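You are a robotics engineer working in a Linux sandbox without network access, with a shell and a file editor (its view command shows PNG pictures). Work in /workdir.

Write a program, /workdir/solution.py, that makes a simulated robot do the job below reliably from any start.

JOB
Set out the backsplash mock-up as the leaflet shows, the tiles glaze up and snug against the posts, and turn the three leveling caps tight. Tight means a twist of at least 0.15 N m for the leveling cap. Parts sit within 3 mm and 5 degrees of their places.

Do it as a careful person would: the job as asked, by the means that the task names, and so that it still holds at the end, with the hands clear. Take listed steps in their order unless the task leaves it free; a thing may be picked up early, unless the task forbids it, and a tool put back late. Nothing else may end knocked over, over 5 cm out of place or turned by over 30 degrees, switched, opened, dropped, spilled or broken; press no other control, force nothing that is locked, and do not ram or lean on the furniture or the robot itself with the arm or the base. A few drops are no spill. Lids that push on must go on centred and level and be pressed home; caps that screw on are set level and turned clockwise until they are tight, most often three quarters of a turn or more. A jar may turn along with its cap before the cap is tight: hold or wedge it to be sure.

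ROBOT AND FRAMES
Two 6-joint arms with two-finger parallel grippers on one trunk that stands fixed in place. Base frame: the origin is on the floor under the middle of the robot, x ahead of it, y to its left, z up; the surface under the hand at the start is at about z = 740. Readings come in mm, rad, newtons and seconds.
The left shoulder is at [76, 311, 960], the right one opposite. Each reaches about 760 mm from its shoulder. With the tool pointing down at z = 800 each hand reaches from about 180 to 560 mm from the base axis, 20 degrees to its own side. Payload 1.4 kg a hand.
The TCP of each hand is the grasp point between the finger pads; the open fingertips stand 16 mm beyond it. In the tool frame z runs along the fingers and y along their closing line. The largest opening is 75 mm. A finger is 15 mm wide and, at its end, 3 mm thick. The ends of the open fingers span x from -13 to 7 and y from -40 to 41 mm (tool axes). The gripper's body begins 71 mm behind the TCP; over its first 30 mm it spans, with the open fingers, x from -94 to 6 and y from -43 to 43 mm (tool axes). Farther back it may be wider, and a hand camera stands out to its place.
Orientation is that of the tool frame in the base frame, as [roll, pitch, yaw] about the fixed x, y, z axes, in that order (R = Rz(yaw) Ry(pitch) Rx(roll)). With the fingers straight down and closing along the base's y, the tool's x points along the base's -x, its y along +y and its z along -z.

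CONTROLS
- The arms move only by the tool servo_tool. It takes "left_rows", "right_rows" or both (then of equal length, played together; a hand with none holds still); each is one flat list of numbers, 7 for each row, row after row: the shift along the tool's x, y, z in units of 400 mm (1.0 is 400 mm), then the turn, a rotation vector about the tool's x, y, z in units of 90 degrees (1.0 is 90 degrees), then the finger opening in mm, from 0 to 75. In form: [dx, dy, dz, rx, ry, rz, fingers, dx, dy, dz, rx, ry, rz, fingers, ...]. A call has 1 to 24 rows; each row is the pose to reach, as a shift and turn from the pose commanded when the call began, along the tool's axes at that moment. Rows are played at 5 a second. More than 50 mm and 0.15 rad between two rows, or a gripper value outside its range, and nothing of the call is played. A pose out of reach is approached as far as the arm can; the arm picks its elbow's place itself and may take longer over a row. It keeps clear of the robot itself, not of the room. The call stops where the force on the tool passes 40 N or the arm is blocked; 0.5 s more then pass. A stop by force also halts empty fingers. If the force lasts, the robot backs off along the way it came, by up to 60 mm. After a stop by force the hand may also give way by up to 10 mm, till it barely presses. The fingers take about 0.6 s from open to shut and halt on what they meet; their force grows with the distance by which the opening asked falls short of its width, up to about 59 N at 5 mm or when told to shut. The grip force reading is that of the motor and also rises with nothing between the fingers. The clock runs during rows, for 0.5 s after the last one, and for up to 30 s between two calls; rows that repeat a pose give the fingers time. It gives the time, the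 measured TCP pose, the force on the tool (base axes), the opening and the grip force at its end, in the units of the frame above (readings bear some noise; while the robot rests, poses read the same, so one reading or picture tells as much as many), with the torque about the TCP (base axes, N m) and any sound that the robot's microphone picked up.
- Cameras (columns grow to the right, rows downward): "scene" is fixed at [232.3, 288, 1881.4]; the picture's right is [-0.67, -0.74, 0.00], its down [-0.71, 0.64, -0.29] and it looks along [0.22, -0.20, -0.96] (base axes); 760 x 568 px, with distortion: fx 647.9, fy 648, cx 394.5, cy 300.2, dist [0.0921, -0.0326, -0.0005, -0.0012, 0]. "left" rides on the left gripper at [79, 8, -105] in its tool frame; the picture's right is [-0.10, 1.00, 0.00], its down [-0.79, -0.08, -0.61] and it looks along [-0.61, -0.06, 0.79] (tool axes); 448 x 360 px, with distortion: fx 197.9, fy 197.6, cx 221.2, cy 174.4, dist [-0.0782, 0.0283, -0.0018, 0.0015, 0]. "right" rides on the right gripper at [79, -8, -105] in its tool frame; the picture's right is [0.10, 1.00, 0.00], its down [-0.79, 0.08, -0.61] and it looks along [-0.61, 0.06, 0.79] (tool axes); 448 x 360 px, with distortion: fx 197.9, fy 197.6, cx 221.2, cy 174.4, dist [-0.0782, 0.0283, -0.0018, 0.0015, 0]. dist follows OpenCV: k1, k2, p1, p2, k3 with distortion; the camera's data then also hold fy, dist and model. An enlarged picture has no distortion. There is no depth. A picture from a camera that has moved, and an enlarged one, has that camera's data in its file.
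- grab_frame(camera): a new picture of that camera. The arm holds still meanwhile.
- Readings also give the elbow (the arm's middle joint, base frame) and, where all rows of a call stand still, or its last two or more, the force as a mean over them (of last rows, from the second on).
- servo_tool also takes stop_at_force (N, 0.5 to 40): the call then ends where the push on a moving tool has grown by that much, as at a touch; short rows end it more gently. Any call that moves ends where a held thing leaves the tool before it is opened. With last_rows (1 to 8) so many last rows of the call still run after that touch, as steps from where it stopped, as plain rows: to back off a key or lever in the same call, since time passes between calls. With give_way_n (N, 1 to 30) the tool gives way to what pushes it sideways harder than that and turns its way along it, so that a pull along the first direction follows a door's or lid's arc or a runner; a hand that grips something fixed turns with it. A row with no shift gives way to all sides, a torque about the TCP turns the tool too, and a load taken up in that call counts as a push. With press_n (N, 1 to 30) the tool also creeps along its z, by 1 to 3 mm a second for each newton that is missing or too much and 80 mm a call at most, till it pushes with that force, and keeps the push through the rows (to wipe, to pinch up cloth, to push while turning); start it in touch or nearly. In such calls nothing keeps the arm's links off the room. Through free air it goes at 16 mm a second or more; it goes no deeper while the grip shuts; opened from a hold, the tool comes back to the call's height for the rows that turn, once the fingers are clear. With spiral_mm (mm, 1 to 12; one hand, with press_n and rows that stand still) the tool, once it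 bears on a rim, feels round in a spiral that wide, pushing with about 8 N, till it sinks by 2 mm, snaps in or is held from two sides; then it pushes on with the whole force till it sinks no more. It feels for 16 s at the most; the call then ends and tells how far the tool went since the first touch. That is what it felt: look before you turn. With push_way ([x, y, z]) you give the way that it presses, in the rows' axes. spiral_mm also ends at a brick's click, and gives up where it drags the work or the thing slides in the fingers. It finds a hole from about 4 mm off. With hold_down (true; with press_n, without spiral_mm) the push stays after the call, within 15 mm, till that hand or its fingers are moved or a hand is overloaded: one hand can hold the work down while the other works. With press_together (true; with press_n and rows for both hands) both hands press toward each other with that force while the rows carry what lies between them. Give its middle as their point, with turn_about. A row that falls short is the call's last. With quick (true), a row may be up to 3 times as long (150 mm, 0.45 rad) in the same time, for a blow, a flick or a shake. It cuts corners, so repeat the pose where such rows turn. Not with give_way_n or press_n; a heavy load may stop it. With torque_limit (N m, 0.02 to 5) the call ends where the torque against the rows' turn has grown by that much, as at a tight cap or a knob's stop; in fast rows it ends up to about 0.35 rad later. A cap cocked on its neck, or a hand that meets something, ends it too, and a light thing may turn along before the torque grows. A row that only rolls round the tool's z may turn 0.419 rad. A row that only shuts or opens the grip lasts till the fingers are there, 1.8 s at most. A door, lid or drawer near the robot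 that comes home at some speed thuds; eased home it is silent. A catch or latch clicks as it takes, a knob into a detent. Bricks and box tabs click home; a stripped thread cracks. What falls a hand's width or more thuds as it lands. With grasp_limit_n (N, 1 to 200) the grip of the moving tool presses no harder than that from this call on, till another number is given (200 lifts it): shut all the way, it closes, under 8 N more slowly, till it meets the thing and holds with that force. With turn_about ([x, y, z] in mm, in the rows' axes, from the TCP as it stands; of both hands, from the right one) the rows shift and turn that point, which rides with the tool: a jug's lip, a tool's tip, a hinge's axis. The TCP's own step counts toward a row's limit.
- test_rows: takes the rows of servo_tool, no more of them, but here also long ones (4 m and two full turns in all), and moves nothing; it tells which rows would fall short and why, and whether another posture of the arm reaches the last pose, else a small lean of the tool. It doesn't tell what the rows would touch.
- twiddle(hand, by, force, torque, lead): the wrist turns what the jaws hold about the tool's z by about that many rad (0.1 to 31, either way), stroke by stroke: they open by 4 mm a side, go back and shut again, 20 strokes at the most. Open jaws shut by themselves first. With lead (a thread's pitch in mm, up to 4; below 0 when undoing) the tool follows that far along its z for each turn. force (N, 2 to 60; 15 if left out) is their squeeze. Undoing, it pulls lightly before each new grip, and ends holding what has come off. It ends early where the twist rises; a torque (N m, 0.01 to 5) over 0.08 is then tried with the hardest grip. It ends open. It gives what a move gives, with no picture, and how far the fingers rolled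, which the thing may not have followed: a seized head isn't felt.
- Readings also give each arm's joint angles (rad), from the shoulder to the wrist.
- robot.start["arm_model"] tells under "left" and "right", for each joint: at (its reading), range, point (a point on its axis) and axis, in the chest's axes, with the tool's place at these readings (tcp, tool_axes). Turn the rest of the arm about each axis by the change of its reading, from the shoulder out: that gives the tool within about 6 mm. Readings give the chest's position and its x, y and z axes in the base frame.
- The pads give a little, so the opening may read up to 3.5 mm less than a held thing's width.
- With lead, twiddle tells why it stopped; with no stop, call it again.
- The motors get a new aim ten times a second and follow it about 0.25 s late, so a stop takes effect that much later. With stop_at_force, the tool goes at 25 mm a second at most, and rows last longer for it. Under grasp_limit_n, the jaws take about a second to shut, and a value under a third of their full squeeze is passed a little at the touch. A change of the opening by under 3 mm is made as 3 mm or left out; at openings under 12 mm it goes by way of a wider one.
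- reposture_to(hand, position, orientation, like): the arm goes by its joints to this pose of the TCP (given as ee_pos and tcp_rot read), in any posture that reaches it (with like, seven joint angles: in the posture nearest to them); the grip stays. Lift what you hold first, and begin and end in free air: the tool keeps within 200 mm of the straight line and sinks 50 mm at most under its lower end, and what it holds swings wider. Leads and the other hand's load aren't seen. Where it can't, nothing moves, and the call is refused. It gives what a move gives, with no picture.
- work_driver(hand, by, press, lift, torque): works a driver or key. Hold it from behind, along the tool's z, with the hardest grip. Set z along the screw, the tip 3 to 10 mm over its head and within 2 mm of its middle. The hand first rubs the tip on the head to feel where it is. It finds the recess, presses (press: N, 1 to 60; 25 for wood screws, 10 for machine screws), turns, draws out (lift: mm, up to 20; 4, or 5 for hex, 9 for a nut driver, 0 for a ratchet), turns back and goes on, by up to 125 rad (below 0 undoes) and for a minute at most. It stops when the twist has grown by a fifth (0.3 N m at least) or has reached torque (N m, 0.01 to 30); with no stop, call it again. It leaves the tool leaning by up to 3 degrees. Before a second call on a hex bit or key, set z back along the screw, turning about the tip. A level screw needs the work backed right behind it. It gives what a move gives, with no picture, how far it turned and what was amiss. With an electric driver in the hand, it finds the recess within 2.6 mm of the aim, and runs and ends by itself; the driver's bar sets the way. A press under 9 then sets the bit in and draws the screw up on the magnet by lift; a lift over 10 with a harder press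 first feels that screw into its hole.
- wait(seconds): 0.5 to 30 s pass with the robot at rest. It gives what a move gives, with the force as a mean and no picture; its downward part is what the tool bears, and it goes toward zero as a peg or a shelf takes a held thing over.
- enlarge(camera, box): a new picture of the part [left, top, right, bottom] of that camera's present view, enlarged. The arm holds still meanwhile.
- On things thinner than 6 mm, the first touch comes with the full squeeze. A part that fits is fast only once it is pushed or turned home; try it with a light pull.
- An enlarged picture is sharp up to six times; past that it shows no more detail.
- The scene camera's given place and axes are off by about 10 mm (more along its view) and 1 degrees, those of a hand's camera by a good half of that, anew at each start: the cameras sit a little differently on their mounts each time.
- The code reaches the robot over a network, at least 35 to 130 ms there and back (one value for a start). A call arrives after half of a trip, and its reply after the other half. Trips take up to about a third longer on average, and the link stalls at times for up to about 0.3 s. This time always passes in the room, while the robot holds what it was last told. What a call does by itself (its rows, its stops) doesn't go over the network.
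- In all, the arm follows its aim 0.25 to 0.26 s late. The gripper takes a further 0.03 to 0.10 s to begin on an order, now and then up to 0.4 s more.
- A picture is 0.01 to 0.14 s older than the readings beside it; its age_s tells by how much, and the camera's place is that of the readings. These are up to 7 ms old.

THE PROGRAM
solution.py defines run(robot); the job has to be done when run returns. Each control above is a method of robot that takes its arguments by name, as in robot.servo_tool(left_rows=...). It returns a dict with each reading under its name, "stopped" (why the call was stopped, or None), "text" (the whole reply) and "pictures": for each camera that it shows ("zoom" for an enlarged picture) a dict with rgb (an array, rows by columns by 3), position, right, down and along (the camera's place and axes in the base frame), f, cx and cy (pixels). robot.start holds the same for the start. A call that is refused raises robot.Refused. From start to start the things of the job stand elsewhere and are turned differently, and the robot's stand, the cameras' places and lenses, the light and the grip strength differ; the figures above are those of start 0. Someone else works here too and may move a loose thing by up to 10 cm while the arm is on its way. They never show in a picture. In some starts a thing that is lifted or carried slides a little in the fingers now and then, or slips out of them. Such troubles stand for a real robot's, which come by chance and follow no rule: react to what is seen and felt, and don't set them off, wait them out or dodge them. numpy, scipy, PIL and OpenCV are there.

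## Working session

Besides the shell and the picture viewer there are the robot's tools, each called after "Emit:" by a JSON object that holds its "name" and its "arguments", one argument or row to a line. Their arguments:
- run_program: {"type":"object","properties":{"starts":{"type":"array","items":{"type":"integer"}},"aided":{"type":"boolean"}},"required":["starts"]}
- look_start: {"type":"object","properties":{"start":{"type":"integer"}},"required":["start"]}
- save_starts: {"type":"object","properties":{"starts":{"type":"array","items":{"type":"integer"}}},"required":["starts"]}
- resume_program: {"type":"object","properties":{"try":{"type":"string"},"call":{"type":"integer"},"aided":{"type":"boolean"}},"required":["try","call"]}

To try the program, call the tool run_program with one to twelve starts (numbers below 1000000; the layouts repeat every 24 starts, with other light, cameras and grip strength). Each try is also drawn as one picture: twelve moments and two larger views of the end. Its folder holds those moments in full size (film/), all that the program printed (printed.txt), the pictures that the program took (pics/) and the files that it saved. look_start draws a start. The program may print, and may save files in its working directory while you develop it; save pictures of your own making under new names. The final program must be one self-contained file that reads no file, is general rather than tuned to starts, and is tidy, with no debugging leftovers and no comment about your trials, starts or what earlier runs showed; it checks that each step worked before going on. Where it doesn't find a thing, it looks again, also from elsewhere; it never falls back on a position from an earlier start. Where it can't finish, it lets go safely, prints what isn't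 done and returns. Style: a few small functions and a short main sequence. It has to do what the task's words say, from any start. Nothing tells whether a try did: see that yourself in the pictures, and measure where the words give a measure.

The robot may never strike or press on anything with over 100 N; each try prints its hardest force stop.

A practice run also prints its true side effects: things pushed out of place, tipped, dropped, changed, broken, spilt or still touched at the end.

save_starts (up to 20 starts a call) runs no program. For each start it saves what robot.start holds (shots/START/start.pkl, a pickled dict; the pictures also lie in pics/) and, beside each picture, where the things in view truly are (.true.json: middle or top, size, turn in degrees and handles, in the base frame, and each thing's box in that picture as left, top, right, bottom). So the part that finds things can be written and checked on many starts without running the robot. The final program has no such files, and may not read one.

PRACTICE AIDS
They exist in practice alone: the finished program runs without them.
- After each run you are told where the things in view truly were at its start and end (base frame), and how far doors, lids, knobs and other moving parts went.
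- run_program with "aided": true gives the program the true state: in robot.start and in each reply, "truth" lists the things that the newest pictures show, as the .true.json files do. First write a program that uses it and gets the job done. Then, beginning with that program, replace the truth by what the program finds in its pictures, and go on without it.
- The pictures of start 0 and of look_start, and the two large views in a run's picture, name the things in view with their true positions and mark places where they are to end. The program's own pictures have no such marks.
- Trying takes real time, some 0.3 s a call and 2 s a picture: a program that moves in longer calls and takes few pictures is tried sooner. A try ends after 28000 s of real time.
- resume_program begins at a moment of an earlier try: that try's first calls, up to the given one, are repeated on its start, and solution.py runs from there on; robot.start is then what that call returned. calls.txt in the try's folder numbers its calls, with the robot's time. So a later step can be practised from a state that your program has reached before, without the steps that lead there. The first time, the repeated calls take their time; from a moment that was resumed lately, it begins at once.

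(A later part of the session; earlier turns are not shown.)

```bash
cd /workdir/dev; cat src/70_skills*
```

```text
# ---------------------------------------------------------------- taking and putting down

def approach(bench, plan, opening):
    """Brings the hand over a thing, makes sure that it is still there, and gives the tool pose at it."""
    arm, thing, expected = plan.arm, plan.thing, plan.thing.place
    if not np.isfinite(plan.cost):
        raise Trouble('the %s is out of reach' % thing.kind)
    bench.travel(arm, arm.joints(shift(z=HOVER) @ thing.pose @ plan.grasp), opening)
    if not bench.measure(arm, thing) or norm(thing.place - expected) > 12:
        thing.measured = False
        raise Trouble('the %s is not where it was' % thing.kind)
    return thing.pose @ plan.grasp


def pick(bench, plan):
    """Takes a thing.  The fingers centre and square it; the readings tell the rest of the grasp."""
    arm, thing = plan.arm, plan.thing
    tool = approach(bench, plan, GRIPS[thing.kind].wide)
    arm.glide(shift(z=16) @ tool)
    arm.settle_at(tool)
    arm.steer(tool, (1.2, 2, 2), flat(tool, 0))
    arm.grip(0)
    arm.held, thing.slot = thing, None
    arm.grasp = to_pose(to_step(inv(arm.pose) @ tool) * (1, 0, 1, 0, 1, 0)) @ inv(squared(thing.kind, plan.grasp))
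    arm.check_hold()
    if thing.kind == 'half tile' and (arm.width > 48) != (abs(plan.grasp[Y, Y]) > 0.7):
        arm.grasp = arm.grasp @ turn(Z, 90 * DEG)
        let_go(arm)
        raise Trouble('the half tile lies the other way round')
    arm.glide(shift(z=25) @ arm.pose)


def let_go(arm, rise=30):
    thing = arm.held
    thing.pose, arm.held = arm.pose @ arm.grasp, None
    arm.grip(arm.width + 11)
    arm.glide(shift(z=14) @ arm.pose, shift(z=rise) @ arm.pose)


def put_down(bench, arm, spot):
    thing = arm.held
    bench.travel(arm, arm.joints(shift(z=25) @ spot @ inv(arm.grasp)))
    arm.glide(shift(z=-3) @ spot @ inv(arm.grasp), pace=0.15)
    arm.glide(arm.pose)
    let_go(arm)
    thing.pose, thing.measured = flat(thing.pose, TABLE), False


def drag(bench, plan, press=4.5):
    """Presses a fingertip on the thing and slides it to the plan's spot."""
    arm, thing = plan.arm, plan.thing
    expected, start = thing.place, approach(bench, plan, 0)
    move = (plan.spot[:3, 3] - expected)[:2]
    arm.settle_at(shift(z=4) @ start)
    arm.steer(start, (1.5, 1.5, 5))
    arm.glide(start, pace=0.1, force=-1.5 * UP)
    arm.glide(start, force=-press * UP)
    arm.glide(shift(*move) @ start, pace=0.25, force=np.append((1 + 0.45 * press) * move / norm(move), -press))
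    end = arm.pose
    arm.glide(end)
    arm.glide(shift(z=25) @ end)
    thing.pose, thing.measured = shift(*(end - start)[:2, 3]) @ thing.pose, False


def slide(bench, tile, way):
    """Drags a tile that lies on the board by a shift in the board's frame."""
    plan = plan_stroke(bench, tile, [TILE_THICK * UP], bench.board.pose[:3, :3] @ way)
    drag(bench, plan, press=7)
    tile.pose = plan.spot


def roll_over(bench, trim):
    """Tips the trim over from its narrow side, with a fingertip that draws an upper edge away."""
    across, (_, top, width) = trim.pose[:3, Z] * (1, 1, 0), trim.corners.max(0)
    plan = min((plan_stroke(bench, trim, [(x, top, edge) for x in range(-120, 121, 60)], way, tipping=True)
                for edge, way in ((1, -26 * across), (width - 1, 26 * across))), key=lambda plan: plan.cost)
    rolled = (trim.pose + plan.spot) / 2
    drag(bench, plan)
    trim.pose = rolled


def fetch(bench, slot):
    """Gets a part for the slot into a hand that can put it there."""
    for _ in range(10):
        things = bench.loose(slot.kind)
        plan = min((plan_move(bench, thing, slot) for thing in things), key=lambda plan: plan.cost)
        if np.isfinite(plan.cost):
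            pick(bench, plan)
            if plan.spot is None:
                return plan
            put_down(bench, plan.arm, plan.spot)
        elif 'tile' in slot.kind and bench.on_board(plan.thing):
            slide(bench, plan.thing, (0, 12 * np.sign((inv(bench.board.pose) @ plan.thing.pose)[Y, 3]), 0))
        elif slot is TRIM and plan.thing.pose[Z, Y] > 0.7:
            roll_over(bench, plan.thing)
        else:
            drag(bench, min((plan_drag(bench, thing) for thing in things), key=lambda plan: plan.cost))
    raise Trouble('no %s could be taken' % slot.kind)


# ---------------------------------------------------------------- work on the board

def hover_over(bench, plan, slot, height):
    """Brings the held part over its slot and measures the board; gives the tool pose for an offset from the seat."""
    arm, relief = plan.arm, Relief(bench.all_but(plan.thing))
    seat = seatings(slot)[0][placing_costs(relief, arm, bench.board, slot, squared(slot.kind, plan.grasp[None])).argmin()]
    bench.hover(arm, shift(z=height) @ slot.way[0] @ seat @ inv(arm.grasp))

    def tool(offset=np.eye(4), z=0.0):
        return bench.board.pose @ shift(z=z) @ offset @ seat @ inv(arm.grasp)

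    return arm, tool


def offset_of(bench, thing):
    """How far a part is from its seat: x and y along the board, z, and its turn in degrees."""
    pose = inv(bench.board.pose) @ thing.pose
    spin, period = (yaw_of(pose) - yaw_of(thing.slot.seat)) / DEG, 180
    return np.append(pose[:3, 3] - thing.slot.seat[:3, 3], (spin + period / 2) % period - period / 2)


def inspect(bench, thing):
    """Measures a part against the board, both in one view, and gives its offset from its seat."""
    for rings, (lean, spin) in enumerate(VIEWPOINTS, 1):
        arm = bench.face(thing.place, lean, 0, spin, 170)
        if arm and bench.measure_board(arm):
            guess = flat(inv(bench.board.pose) @ thing.pose, thing.slot.seat[2, 3])
            fit = best_fit(bench.close_up(arm, thing), thing.kind, bench.board.pose @ around(guess, 4, rings),
                           [3, 3, 0.2, 0.002, 0.002, 0.04], others=bench.all_but(thing), search=3)
            if fit.score > GOOD:
                thing.pose, thing.measured = fit.pose, True
                return offset_of(bench, thing)
    bench.locate_board()
    thing.slot, thing.measured = None, False
    raise Trouble('the %s is not to be seen in its place' % thing.kind)


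def leave_in(arm, slot):
    arm.glide(arm.pose)
    arm.held.slot = slot
    let_go(arm)


def lay_far_tile(bench, plan, slot):
    """Slides the tile in against the posts."""
    arm, tool = hover_over(bench, plan, slot, 24)
    arm.settle_at(tool(slot.way[0], 4))
    arm.steer(tool(slot.way[0], 3), (1.2, 1.2, 1), bench.board.pose)
    arm.glide(tool(slot.way[0], 0), pace=0.1, relax=False)
    arm.glide(*[tool(offset, -0.5) for offset in slot.way], pace=0.06)
    arm.glide(tool(slot.way[-1], -1), pace=0.1, force=bench.board.pose[:3, :3] @ slot.press - 0.7 * UP)
    leave_in(arm, slot)


def snug_far_tile(bench, tile):
    """Slides the tile up to the posts where it is not there yet; tells whether it lies right."""
    for attempt in range(3):
        x, y, _, spin = inspect(bench, tile)
        if max(abs(x), abs(y), abs(spin)) > 4.5:
            return False
        if max(abs(x) - 0.4, y, abs(spin) - 0.6) < 0.9 + 0.3 * attempt:
            if tile.slot in BETWEEN_POSTS:
                tile.pose = shift(*-x * bench.board.pose[:3, X]) @ tile.pose
            return True
        slide(bench, tile, 1.5 * np.array(tile.slot.press))
        tile.pose = bench.board.pose @ tile.slot.seat
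    return False


def lay_near_tile(bench, plan, slot):
    """Lays the tile before its place, where the fingers have room."""
    arm, tool = hover_over(bench, plan, slot, 24)
    arm.settle_at(tool(slot.way[0], 2.5))
    bench.measure_board(arm)
    arm.steer(tool(slot.way[0], 2), (0.6, 2, 1), bench.board.pose)
    arm.held.slot = slot
    let_go(arm)


def push(bench, tile, way, beyond):
    """Pushes a tile along one of the board's axes to its seat and so far beyond, by opening the fingers behind it."""
    plan, move = plan_push(bench, tile, way), way * -(offset_of(bench, tile)[:3] @ way)
    if not np.isfinite(plan.cost):
        return slide(bench, tile, move + beyond * way)
    arm, openings = plan.arm, np.arange(0, 76, 5)
    fingers = FINGER_EDGES + np.multiply.outer(openings / 2, np.sign(FINGER_EDGES) * (0, 1, 0))
    bench.hover(arm, shift(z=HOVER) @ plan.grasp, 0)
    for rise in (0, 2):
        arm.settle_at(shift(z=rise) @ bench.board.pose @ plan.grasp)
        arm.steer(bench.board.pose @ plan.grasp, (1.2, 1.2, 0.5), bench.board.pose)
        bench.measure_board(arm)
        if carry(arm.pose, FINGER_EDGES)[:, Z].min() > bench.board.place[Z] + 0.7:
            break
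    for extra in (beyond, 0, 0, 0):
        edges = carry(inv(bench.board.pose @ tile.slot.seat) @ arm.pose, fingers)
        reaches = np.where(edges[..., Z] < TILE_THICK + 0.5, edges @ way, -999).max(1)
        opening = np.interp(extra - tile.corners.max(0) @ np.abs(way), reaches, openings)
        if opening > arm.opening + 2:
            arm.grip(min(max(opening, arm.opening + 3), 75))
    arm.grip(max(arm.opening - 12, 0))
    arm.glide(shift(z=30) @ arm.pose)
    tile.pose = shift(*bench.board.pose[:3, :3] @ move) @ tile.pose


def snug_near_tile(bench, tile):
    """Pushes the tile up to its post and then along it; tells whether it came to lie right."""
    side = np.sign(tile.slot.seat[X, 3])
    for leeway in np.arange(0.8, 1.7, 0.1):
        x, y, _, spin = inspect(bench, tile)
        if max(abs(x), abs(y + 15), abs(spin)) > 17:
            return False
        if side * x < -leeway:
            slide(bench, tile, (2 * side, 0, 0))
        elif max(-y, abs(spin)) > leeway:
            push(bench, tile, np.array([0, 1, 0]), 2.5)
        elif abs(x) > leeway:
            push(bench, tile, np.array([-np.sign(x), 0, 0]), 0)
        else:
            return True
    return False


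def lower_into(bench, arm, aim, within, depth):
    """Lines the held part up over the tool pose that `aim` gives, and dips; tells how far it sank past that pose."""
    arm.settle_at(shift(z=3.5) @ aim())
    bench.measure_board(arm)
    rim = aim()
    arm.steer(shift(z=-depth / 4) @ rim, within, bench.board.pose)
    arm.dip(rim[Z, 3] - depth)
    return (rim - arm.pose)[Z, 3]


def find_joint(bench, arm, slot):
    """The x of the tile edges on both sides of a spacer's slot, in the board's frame."""
    view, edges = View(arm, carry(bench.board.pose, [slot.seat[:3, 3]])[0], 1.8), []
    for tile in bench.things:
        if tile.slot in NEAR_ROW and abs((tile.slot.seat - slot.seat)[X, 3]) < 60:
            fit = best_fit(view, tile.kind, tile.pose @ shift((0, 2, -2, 4, -4, 6, -6)), [1.5, 1, 0.2, 0.002, 0.002, 0.015],
                           others=bench.all_but(tile), search=2)
            tile.pose = fit.pose if fit.score > GOOD else tile.pose
            ends = carry(inv(bench.board.pose) @ tile.pose, [(-50, 0, 0), (50, 0, 0)])[:, X]
            edges.append(ends[np.abs(ends - slot.seat[X, 3]).argmin()])
    return np.sort(edges)


def set_spacer(bench, plan, slot):
    """Lowers the spacer's tapered blade into the joint, all the way if it has to wedge the tiles apart."""
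    arm, tool = hover_over(bench, plan, slot, 22)
    for aside in (0, 0, 0.7, -0.7, 0, 1.4, -1.4, 0):
        edges = find_joint(bench, arm, slot)
        offset = shift(edges.mean() - slot.seat[X, 3] + aside, np.clip(-0.5 * sum(bench.misses[slot]), -3, 3))
        if lower_into(bench, arm, lambda: tool(offset, BLADE), (0.35, 1.0, 1.0), 4) > 2.4:
            break
        arm.glide(tool(offset, 20))
        bench.measure_held(arm)
        bench.measure_board(arm)
    else:
        raise Trouble('%s does not go in' % slot)
    if np.ptp(edges) < 3.7:
        arm.glide(tool(offset), pace=0.08, force=-UP)
    leave_in(arm, slot)


def open_joint(bench, slot):
    """Slides the outer tile away where the joint has got too narrow for its spacer."""
    side = np.sign(slot.seat[X, 3])
    middle, outer = bench.part_in(NEAR_ROW[0]), bench.part_in(NEAR_ROW[1 if side < 0 else 2])
    for _ in range(3):
        if side * (inspect(bench, middle) - inspect(bench, outer))[X] < 1.8:
            break
        slide(bench, outer, (3 * side, 0, 0))


def close_row(bench):
    """Pushes the near row against the posts, and from its ends against the spacers, the worst fault first."""
    for leeway in np.arange(0.8, 1.7, 0.1):
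        faults = []
        for tile in map(bench.part_in, NEAR_ROW):
            (x, y, _, spin), side = inspect(bench, tile), np.sign(tile.slot.seat[X, 3])
            faults += [(side * x, tile, (-side, 0, 0), 0), (max(-y, abs(spin)) - 0.5, tile, (0, 1, 0), 2.5)]
        fault, tile, way, beyond = max(faults, key=lambda fault: fault[0])
        if fault < leeway:
            return
        push(bench, tile, np.array(way), beyond)
    raise Trouble('the near row does not close up')


def snug_spacer(bench, spacer):
    """Makes room for the other spacer or, once both are in, closes up the row; tells whether this one sits right."""
    other = next(slot for slot in SPACERS if slot is not spacer.slot)
    if bench.part_in(other):
        close_row(bench)
    else:
        open_joint(bench, other)
    (x, y, _, spin), misses = inspect(bench, spacer), bench.misses[spacer.slot]
    if abs(spin) < 4 and np.hypot(x if bench.part_in(other) else 0.8, y) < min(1.8 + 0.15 * len(misses), 2.6):
        return True
    misses.append(y)
    return False


def about(slot, motion):
    """A motion round a slot, as an offset in the board's frame."""
    middle = shift(*slot.seat[:2, 3])
    return middle @ motion @ inv(middle)


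def hang_trim(bench, plan, slot):
    """Rests the trim on the pins, swings it gently till it sinks, and lays it against the tiles."""
    arm, tool = hover_over(bench, plan, slot, 25)
    for aside, steps in ((-1, 3), (-2.5, 5), (0, 5)):
        arm.settle_at(tool(shift(y=aside), 14))
        bench.measure_board(arm)
        for along, swing in [(0, 0), (0, 1.5)] + [(1.8 * (k + 1) * side, 1.5) for k in range(steps) for side in (-1, 1)]:
            arm.glide(*tool(about(slot, shift(along, aside) @ turn(Z, swing * SWING)), 6), pace=0.1, force=-1.5 * UP)
            if (inv(bench.board.pose) @ arm.pose @ arm.grasp)[Z, 3] < 7.5:
                arm.glide(*tool(about(slot, shift(along) @ turn(Z, 1.5 * SWING)), 6), pace=0.1,
                          force=1.5 * (bench.board.pose[:3, Y] - UP))
                return leave_in(arm, slot)
        arm.glide(shift(z=14) @ arm.pose, pace=0.1)
        bench.measure_held(arm)
    raise Trouble('the trim does not find its pins')


def hole_miss(bench, trim, pin):
    """How far the trim's hole is from sitting on the pin at that x of the board."""
    end, top = pin * np.sign(trim.pose[:3, X] @ bench.board.pose[:3, X]), trim.corners[:, Z].max()
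    view = bench.measure_end(trim, end)
    if not view:
        trim.slot, trim.measured = None, False
        raise Trouble('the trim is not to be seen in its place')
    hole, eye = carry(inv(bench.board.pose), [carry(trim.pose, [(end, 0, top)])[0], view.pose[:3, 3]])
    if hole[Z] < top + 3:
        hole += (eye - hole) * (top - hole[Z]) / (eye - hole)[Z]
    return hole - (pin, PIN_Y, top)


def snug_trim(bench, trim):
    """Nudges the trim towards the tiles while only one of its holes is on a pin; tells whether both are."""
    for leeway in (2.8, 3.4, 4):
        misses = np.array([hole_miss(bench, trim, pin) for pin in PINS])
        seated = (norm(misses[:, :2], axis=1) < leeway) & (misses[:, Z] < 1)
        if seated.all():
            return True
        if seated.any():
            trim.pose = bench.board.pose @ shift(y=misses[:, Y].mean()) @ TRIM.seat
            push(bench, trim, np.array([0, 1, 0]), 3)
            trim.pose = bench.board.pose @ TRIM.seat
    return False


def start_cap(bench, plan, slot):
    """Lowers the cap over its post and starts it on the thread."""
    arm, tool = hover_over(bench, plan, slot, 36)
    for x, y in ((0, 0), (0, 0), (1.8, 0), (-1.8, 0), (0, 1.8), (0, -1.8)):
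        if lower_into(bench, arm, lambda: tool(shift(x, y), POST_HEIGHT - TILE_THICK), (0.6, 0.6, 10), 7) > 4.5:
            arm.glide(tool(z=THREAD - 1), pace=0.1, force=-UP)
            arm.glide(tool(about(slot, FIRST_TURN), THREAD - 1.5), force=-UP)
            return leave_in(arm, slot)
        arm.glide(tool(z=36))
        bench.measure_held(arm)
    raise Trouble('%s does not go over its post' % slot)


def height_of_cap(bench, arm, cap):
    """Measures how high the cap still is over its seat."""
    seat = bench.board.pose @ cap.slot.seat
    guess = seat @ shift(z=offset_of(bench, cap)[Z])
    view = bench.close_up(arm, cap)
    for aside in (0.7, 4):
        fit = Fit(view, 'cap', guess, [aside, aside, 2, 0.005, 0.005, 0.01], search=4 + aside)
        if fit.score > 0.6:
            break
    if fit.score < 0.4:
        cap.slot, cap.measured = None, False
        raise Trouble('the cap is not on its post')
    height = np.clip((fit.pose - seat)[Z, 3], 0, THREAD)
    cap.pose = seat @ shift(z=height)
    return height


def bears_twist(bench, arm, slot):
    """Twists the cap with the hardest grip; tells whether it bore well over the twist that counts as tight."""
    arm.grip(0)
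    for _ in range(2):
        onward = bench.board.pose @ about(slot, turn(Z, -DEG)) @ inv(bench.board.pose)
        arm.glide(onward @ arm.pose, force=(0, 0, 0, 0, 0, -2000 * TIGHT), relax=False)
    lag = arm.aim - arm.q - arm.lead(arm.q)
    twist = (abs(lag[5]) - FRICTION[5]) * STIFFNESS[5] / abs(arm.pose[Z, Z])
    arm.glide(arm.pose)
    return twist > 1.9 * TIGHT


def tighten(bench, cap):
    """Turns the cap down stroke by stroke, with a grip so light that it slips at the seat, till it is tight."""
    plan, wide = plan_turning(bench, cap), GRIPS['cap'].wide
    if not np.isfinite(plan.cost):
        raise Trouble('%s cannot be turned' % cap.slot)
    arm, sinking = plan.arm, np.arange(len(plan.grasp)) * PITCH / 36

    def stroke(height):
        return bench.board.pose @ cap.slot.seat @ shift(z=np.maximum(height - sinking, 0)) @ plan.grasp

    bench.hover(arm, cap.slot.seat @ shift(z=THREAD + 35) @ plan.grasp[0], wide)
    height = height_of_cap(bench, arm, cap)
    to_go, tight = height + 1, False
    arm.settle_at(stroke(height)[0])
    for _ in range(int(2 * THREAD / sinking[-1])):
        tight = to_go < 0 and bears_twist(bench, arm, cap.slot)
        if tight:
            break
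        arm.grip(0, grasp_limit_n=12)
        arm.glide(*stroke(height)[1:], pace=0.85, torque_limit=0.25)
        arm.grip(wide, grasp_limit_n=200)
        reached = norm(to_step(inv(arm.pose) @ stroke(height))[:, 3:], axis=1).argmin()
        cap.pose = shift(z=-min(sinking[reached], height)) @ cap.pose
        arm.glide(*stroke(height - sinking[reached])[reached::-1], pace=1.2)
        height = height_of_cap(bench, arm, cap)
        to_go = max(to_go - sinking[reached if height > 2.5 else -1], height - 2.5)
    arm.grip(wide)
    arm.glide(shift(z=30) @ arm.pose)
    if not tight:
        raise Trouble('%s does not get tight' % cap.slot)
    return True
```

```bash
cd /workdir/dev; cat src/80_job*; cat full.py; cat dbg.py
```

```text
# ---------------------------------------------------------------- the job

def set_aside(bench):
    """Puts down what the hands hold."""
    for arm in bench.arms:
        if arm.held:
            relief = Relief(bench.all_but(arm.held))
            spots = np.vstack(free_spots(relief, bench.top, arm.held)[:, None] @ symmetries(arm.held.kind))
            cost = effort(relief, arm, shift(z=5) @ spots @ inv(arm.grasp), GRIPS[arm.held.kind].wide)
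            put_down(bench, arm, spots[np.argmin(cost + norm(spots[:, :2, 3] - arm.pose[:2, 3], axis=1) / 300)])


def fill(bench, slot, place, secure):
    """Brings a part to the slot and secures it there; takes it again until it sits right."""
    for arm in bench.arms:
        arm.shunned = []
    for _ in range(12):
        try:
            set_aside(bench)
            if not bench.part_in(slot):
                place(bench, fetch(bench, slot), slot)
            part = bench.part_in(slot)
            if secure(bench, part):
                return
            part.slot, part.measured = None, False
        except Trouble as trouble:
            print('Trying again:', trouble)
    raise Trouble('%s is not in place' % slot)


def in_order(bench, slots):
    """The slots of a step.  The joint nearer to the loose spacers comes first, and is checked again after the other."""
    if slots is not SPACERS:
        return slots
    spacers = [thing.place for thing in bench.things if thing.kind == 'spacer']
    first, second = sorted(slots, key=lambda slot: sum(norm((bench.board.pose @ slot.seat)[:3, 3] - place) for place in spacers))
    return first, second, first


STEPS = [(FAR_ROW, lay_far_tile, snug_far_tile), (NEAR_ROW, lay_near_tile, snug_near_tile),
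         (SPACERS, set_spacer, snug_spacer), ([TRIM], hang_trim, snug_trim), (CAPS, start_cap, tighten)]


def run(robot):
    bench = Bench(robot)
    try:
        bench.take_stock()
        for slots, place, secure in STEPS:
            for slot in in_order(bench, slots):
                fill(bench, slot, place, secure)
                bench.done.append(slot)
    except (Trouble, robot.Refused) as trouble:
        print('Stopped: %s.  Not done: %s.' % (trouble, '; '.join(str(slot) for slot in SLOTS if slot not in bench.done)))
    try:
        set_aside(bench)
        for arm in bench.arms:
            bench.travel(arm, arm.parked)
    except (Trouble, robot.Refused) as trouble:
        print('The arms are not parked: %s.' % trouble)
_fill=fill
def fill(b,slot,*a):
    BB[0]=b
    if len(CK)==0:note(''.join(t.kind[:2] for t in b.things));checkpoint(b,'stock')
    _fill(b,slot,*a);checkpoint(b,str(ALL.index(slot)))
BB=[None]
def tc(b,t):
    C=min([x for x in P[0].truth or [] if 'cap' in x['name']],key=lambda x:norm(np.array(x['centre'][:2])-t.place[:2]),default=None)
    return () if not C else ('true',C['foot_top_z'][0]-774,C['yaw'],C['tilt'])
_hc=height_of_cap;HS=[]
def height_of_cap(b,a,c):
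    h=_hc(b,a,c);HS.append('%.1f'%h+('/%d'%tc(b,c)[1] if tc(b,c) else ''));return h
_bt=bears_twist
def bears_twist(*a):
    r=_bt(*a);HS.append('T' if r else 'f');return r
_ti=tighten
def tighten(b,c):
    try:return _ti(b,c)
    finally:note('tighten',' '.join(HS),*tc(b,c));HS.clear()
STEPS[-1]=(CAPS,start_cap,tighten)
traced('plan_turning',lambda r,*a:(float(r.cost),r.arm.side,len(r.grasp),'lean',round(np.degrees(np.arccos(-r.grasp[0,2,2])))))
_run=run
def run(robot): harness(robot,_run)
import pickle,copy,traceback,base64,zlib
np.set_printoptions(precision=1,suppress=True,linewidth=190)
LOG=[];CK={};LIMIT=[4500]
class Proxy:
    def __init__(s,r,n=0): s.r=r;s.start=dict(r.start,pictures={'left':dict(f=198,cx=222,cy=177),'right':dict(f=198,cx=222,cy=177),**r.start.get('pictures',{})});s.Refused=r.Refused;s.n=n;s.t=0;s.truth=r.start.get('truth')
    def __getattr__(s,k):
        def f(**a):
            if s.t>LIMIT[0]:raise SystemError('time limit')
            rep=getattr(s.r,k)(**a);s.n+=1;s.t=rep.get('time',s.t);s.truth=rep.get('truth',s.truth)
            if k!='enlarge':LOG.append(('call',s.n,k,{x:y for x,y in a.items() if 'rows' not in x},{x:y for x,y in rep.items() if x not in('pictures','truth')}))
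            elif 'truth' in rep:LOG.append(('truth',s.n,rep['truth']))
            return rep
        return f
P=[None]
_vi=View.__init__
def _view(s,arm,*a,**k):
    _vi(s,arm,*a,**k);s.n=P[0].n;LOG.append(('view',s.n,dict(side=arm.side,q=s.q,sense=s.sense,width=s.width,f=s.f,centre=s.centre,errors=arm.errors)))
View.__init__=_view
_fi=Fit.__init__
def _fit(s,view,kind,guess,*a,**k):
    _fi(s,view,kind,guess,*a,**k)
    if kind!='board' or s.score>.5:LOG.append(('fit',view.n,kind,s.score,s.seen,guess,s.pose,np.float32(view.pixels(carry(s.seen,s.points))) if s.score else None,getattr(s,'hits',None)))
Fit.__init__=_fit
_pl=Arm.play
def _play(s,aims,*a,**k):
    r=_pl(s,aims,*a,**k);LOG.append(('aim',P[0].n,s.side,s.aim,s.q,s.sense));return r
Arm.play=_play
def note(*a):
    t=' '.join(f'{x:.2f}' if isinstance(x,float) else str(x) for x in a);LOG.append(('note',P[0].n,f'[{P[0].n} t{P[0].t:.0f}] {t}'))
def st(p): return to_step(p)*[1,1,1,1/DEG,1/DEG,1/DEG]
def checkpoint(b,name):
    CK[name]=(P[0].n,dict(arms=[{k:(b.things.index(v) if k=='held' and v else v) for k,v in vars(a).items() if k not in('robot','reply')} for a in b.arms],top=b.top.corners,
      things=[(t.kind,t.pose,t.solids[0].corners if t.kind=='leaflet' else None,ALL.index(t.slot) if t.slot else None,t.measured) for t in b.things]));CK[name]=pickle.loads(pickle.dumps(CK[name]));note('checkpoint',name)
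ALL=FAR_ROW+NEAR_ROW+SPACERS+[TRIM]+CAPS
def restore(robot,ck):
    n,d=ck;P[0].n=n;b=Bench(robot);b.top=Solid(d['top'])
    for k,p,c,s,m in d['things']:
        t=Thing(k,p,None if c is None else [Solid(c)]);t.slot=None if s is None else ALL[s];t.measured=m;b.things.append(t)
    b.board=b.things[0];b.done=[t.slot for t in b.things if t.slot]
    for a,x in zip(b.arms,d['arms']):
        vars(a).update(x)
        if a.held is not None:a.held=b.things[a.held]
    return b
def harness(robot,f):
    P[0]=Proxy(robot)
    try: f(P[0])
    except Exception: note(traceback.format_exc());print(traceback.format_exc()[-120:])
    try: final(robot)
    except Exception: note(traceback.format_exc())
    pickle.dump((LOG,CK),open('log.pkl','wb'));print('calls',P[0].n,'t',P[0].t)
def resumed(robot):
    def d(ck): return sum(np.abs(Arm(robot,a['side']).q-a['q']).sum() for a in ck[1]['arms'])
    ck=min(CKS.values(),key=d);b=restore(robot,ck);note('resumed',d(ck));return b
def traced(name,show):
    f=globals()[name]
    def g(*a,**k):
        r=f(*a,**k);note(name,*show(r,*a));return r
    globals()[name]=g
def true_of(b,t):
    T=P[0].truth or [];N={'teal tile':'teal sub','cream tile':'cream sub','half tile':'half','spacer':'spacer','trim':'trim','cap':'cap'}[t.kind]
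    B=[x for x in T if 'board' in x['name']];C=[x for x in T if N in x['name']]
    if not B or not C:return None
    B=shift(*B[0]['centre'][:2],764)@turn(Z,B[0]['yaw']*DEG);me=inv(b.board.pose)@t.pose
    x=min(C,key=lambda x:norm((inv(B)@shift(*x['centre']))[:2,3]-me[:2,3]));p=inv(B)@shift(*x['centre'])@turn(Z,x['yaw']*DEG)
    return np.array([*(p-me)[:2,3],x['foot_top_z'][0]-764-me[2,3],((yaw_of(p)-yaw_of(me))/DEG+90*(t.kind=='spacer')+90)%180-90,x['tilt']])
traced('pick',lambda r,b,p:(p.thing.kind,p.arm.side[0],'c',float(p.cost),'lean',round(np.degrees(np.arccos(-p.grasp[2,2]))),'stage' if p.spot is not None else '','w',p.arm.width,('exp %d'%(48+2*(abs(p.grasp[1,1])>.7)) if p.thing.kind=='half tile' else ''),st(p.arm.grasp@squared(p.thing.kind,p.grasp))))
traced('drag',lambda r,b,p:(p.thing.kind,p.arm.side[0],'to',p.spot[:2,3],'got',p.thing.place[:2]))
traced('inspect',lambda r,b,t:(t.slot.kind,t.slot.seat[:2,3].round(),r,'true-me',true_of(b,t)))
_ex=Bench.examine
def _examine(b,t):
    was=t.pose;r=_ex(b,t);d=st(inv(was)@t.pose)
    if not r or norm(d[:2])>6 or (abs(d[5])>3 and 'tile' in t.kind and abs(abs(d[5])-90)>4):note('examine',t.kind,r,t.place[:2],'vs exp',d[[0,1,5]])
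    return r
Bench.examine=_examine
_la=Bench.look_again
def _look(b):
    n=len(b.things);_la(b);note('look_again',[(t.kind,t.place[:2].round()) for t in b.things[n:]])
Bench.look_again=_look

import builtins
def print(*a):
    if a and str(a[0]).startswith('Trying'):note('TROUBLE',*a[1:])
    else:builtins.print(*a)
traced('push',lambda r,b,t,w,a:(w[:2],[(x.side[0],round(x.opening+12)) for x in b.arms if not x.is_parked]))
traced('plan_righting',lambda r,b,t:(t.kind,float(r.cost),'tilt',round(np.degrees(np.arccos(t.pose[2,2]))),'to',None if r.spot is None else round(np.degrees(np.arccos(r.spot[2,2])))))
traced('find_joint',lambda r,*a:(r,))
traced('lower_into',lambda r,b,a,*k:(float(r),(inv(b.board.pose)@a.pose@a.grasp)[:3,3],st(inv(b.board.pose)@a.pose@a.grasp@inv(a.grasp)@inv(k[0]())@b.board.pose)[3:]))
_me=Bench.measure_end
def _ends(b,t,e=None):
    was=t.pose;r=_me(b,t,e)
    if not e:note('end',bool(r),st(inv(was)@t.pose),'true-me',true_of(b,t))
    return r
Bench.measure_end=_ends
traced('hole_miss',lambda r,b,t,p:(p,r,'tilt',(true_of(b,t) if P[0].truth else [None])[-1]))
_mh=Bench.measure_held
def _held(b,a):
    g=a.grasp;r=_mh(b,a);d=st(inv(g)@a.grasp)
    sc=[round(l[3],2) for l in LOG[-2:] if l[0]=='fit']
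    if a.grasp is g or abs(d).max()>1.5:note('held',sc,d)
Bench.measure_held=_held

def final(robot):
    T=robot.grab_frame(camera='scene').get('truth')
    if not T:return
    B=[x for x in T if 'board' in x['name']][0];B=shift(*B['centre'][:2],764)@turn(Z,B['yaw']*DEG);out=[]
    N={'teal tile':'teal sub','cream tile':'cream sub','half tile':'half','spacer':'spacer','trim':'trim','cap':'cap'}
    for s in SLOTS:
        C=[x for x in T if N[s.kind] in x['name']]
        if not C:out.append(s.kind[:2]+' ?');continue
        x=min(C,key=lambda x:norm((inv(B)@shift(*x['centre']))[:2,3]-s.seat[:2,3]));p=inv(B)@shift(*x['centre'])@turn(Z,x['yaw']*DEG)
        d=(p-s.seat)[:2,3]+(np.array([.6*np.sign(s.seat[0,3]),0]) if s in NEAR_ROW else 0)
        out.append(s.kind[:2]+(' --' if norm(d)>20 else ' %.1f,%.1f,z%d'%(*d,x['foot_top_z'][0]-764)+('' if s.kind=='cap' else ',%d'%round((yaw_of(p)/DEG+90)%180-90))+(' t%d'%x['tilt'] if x['tilt'] else '')))
    LOG.append(('final',P[0].n,' | '.join(out)))
```

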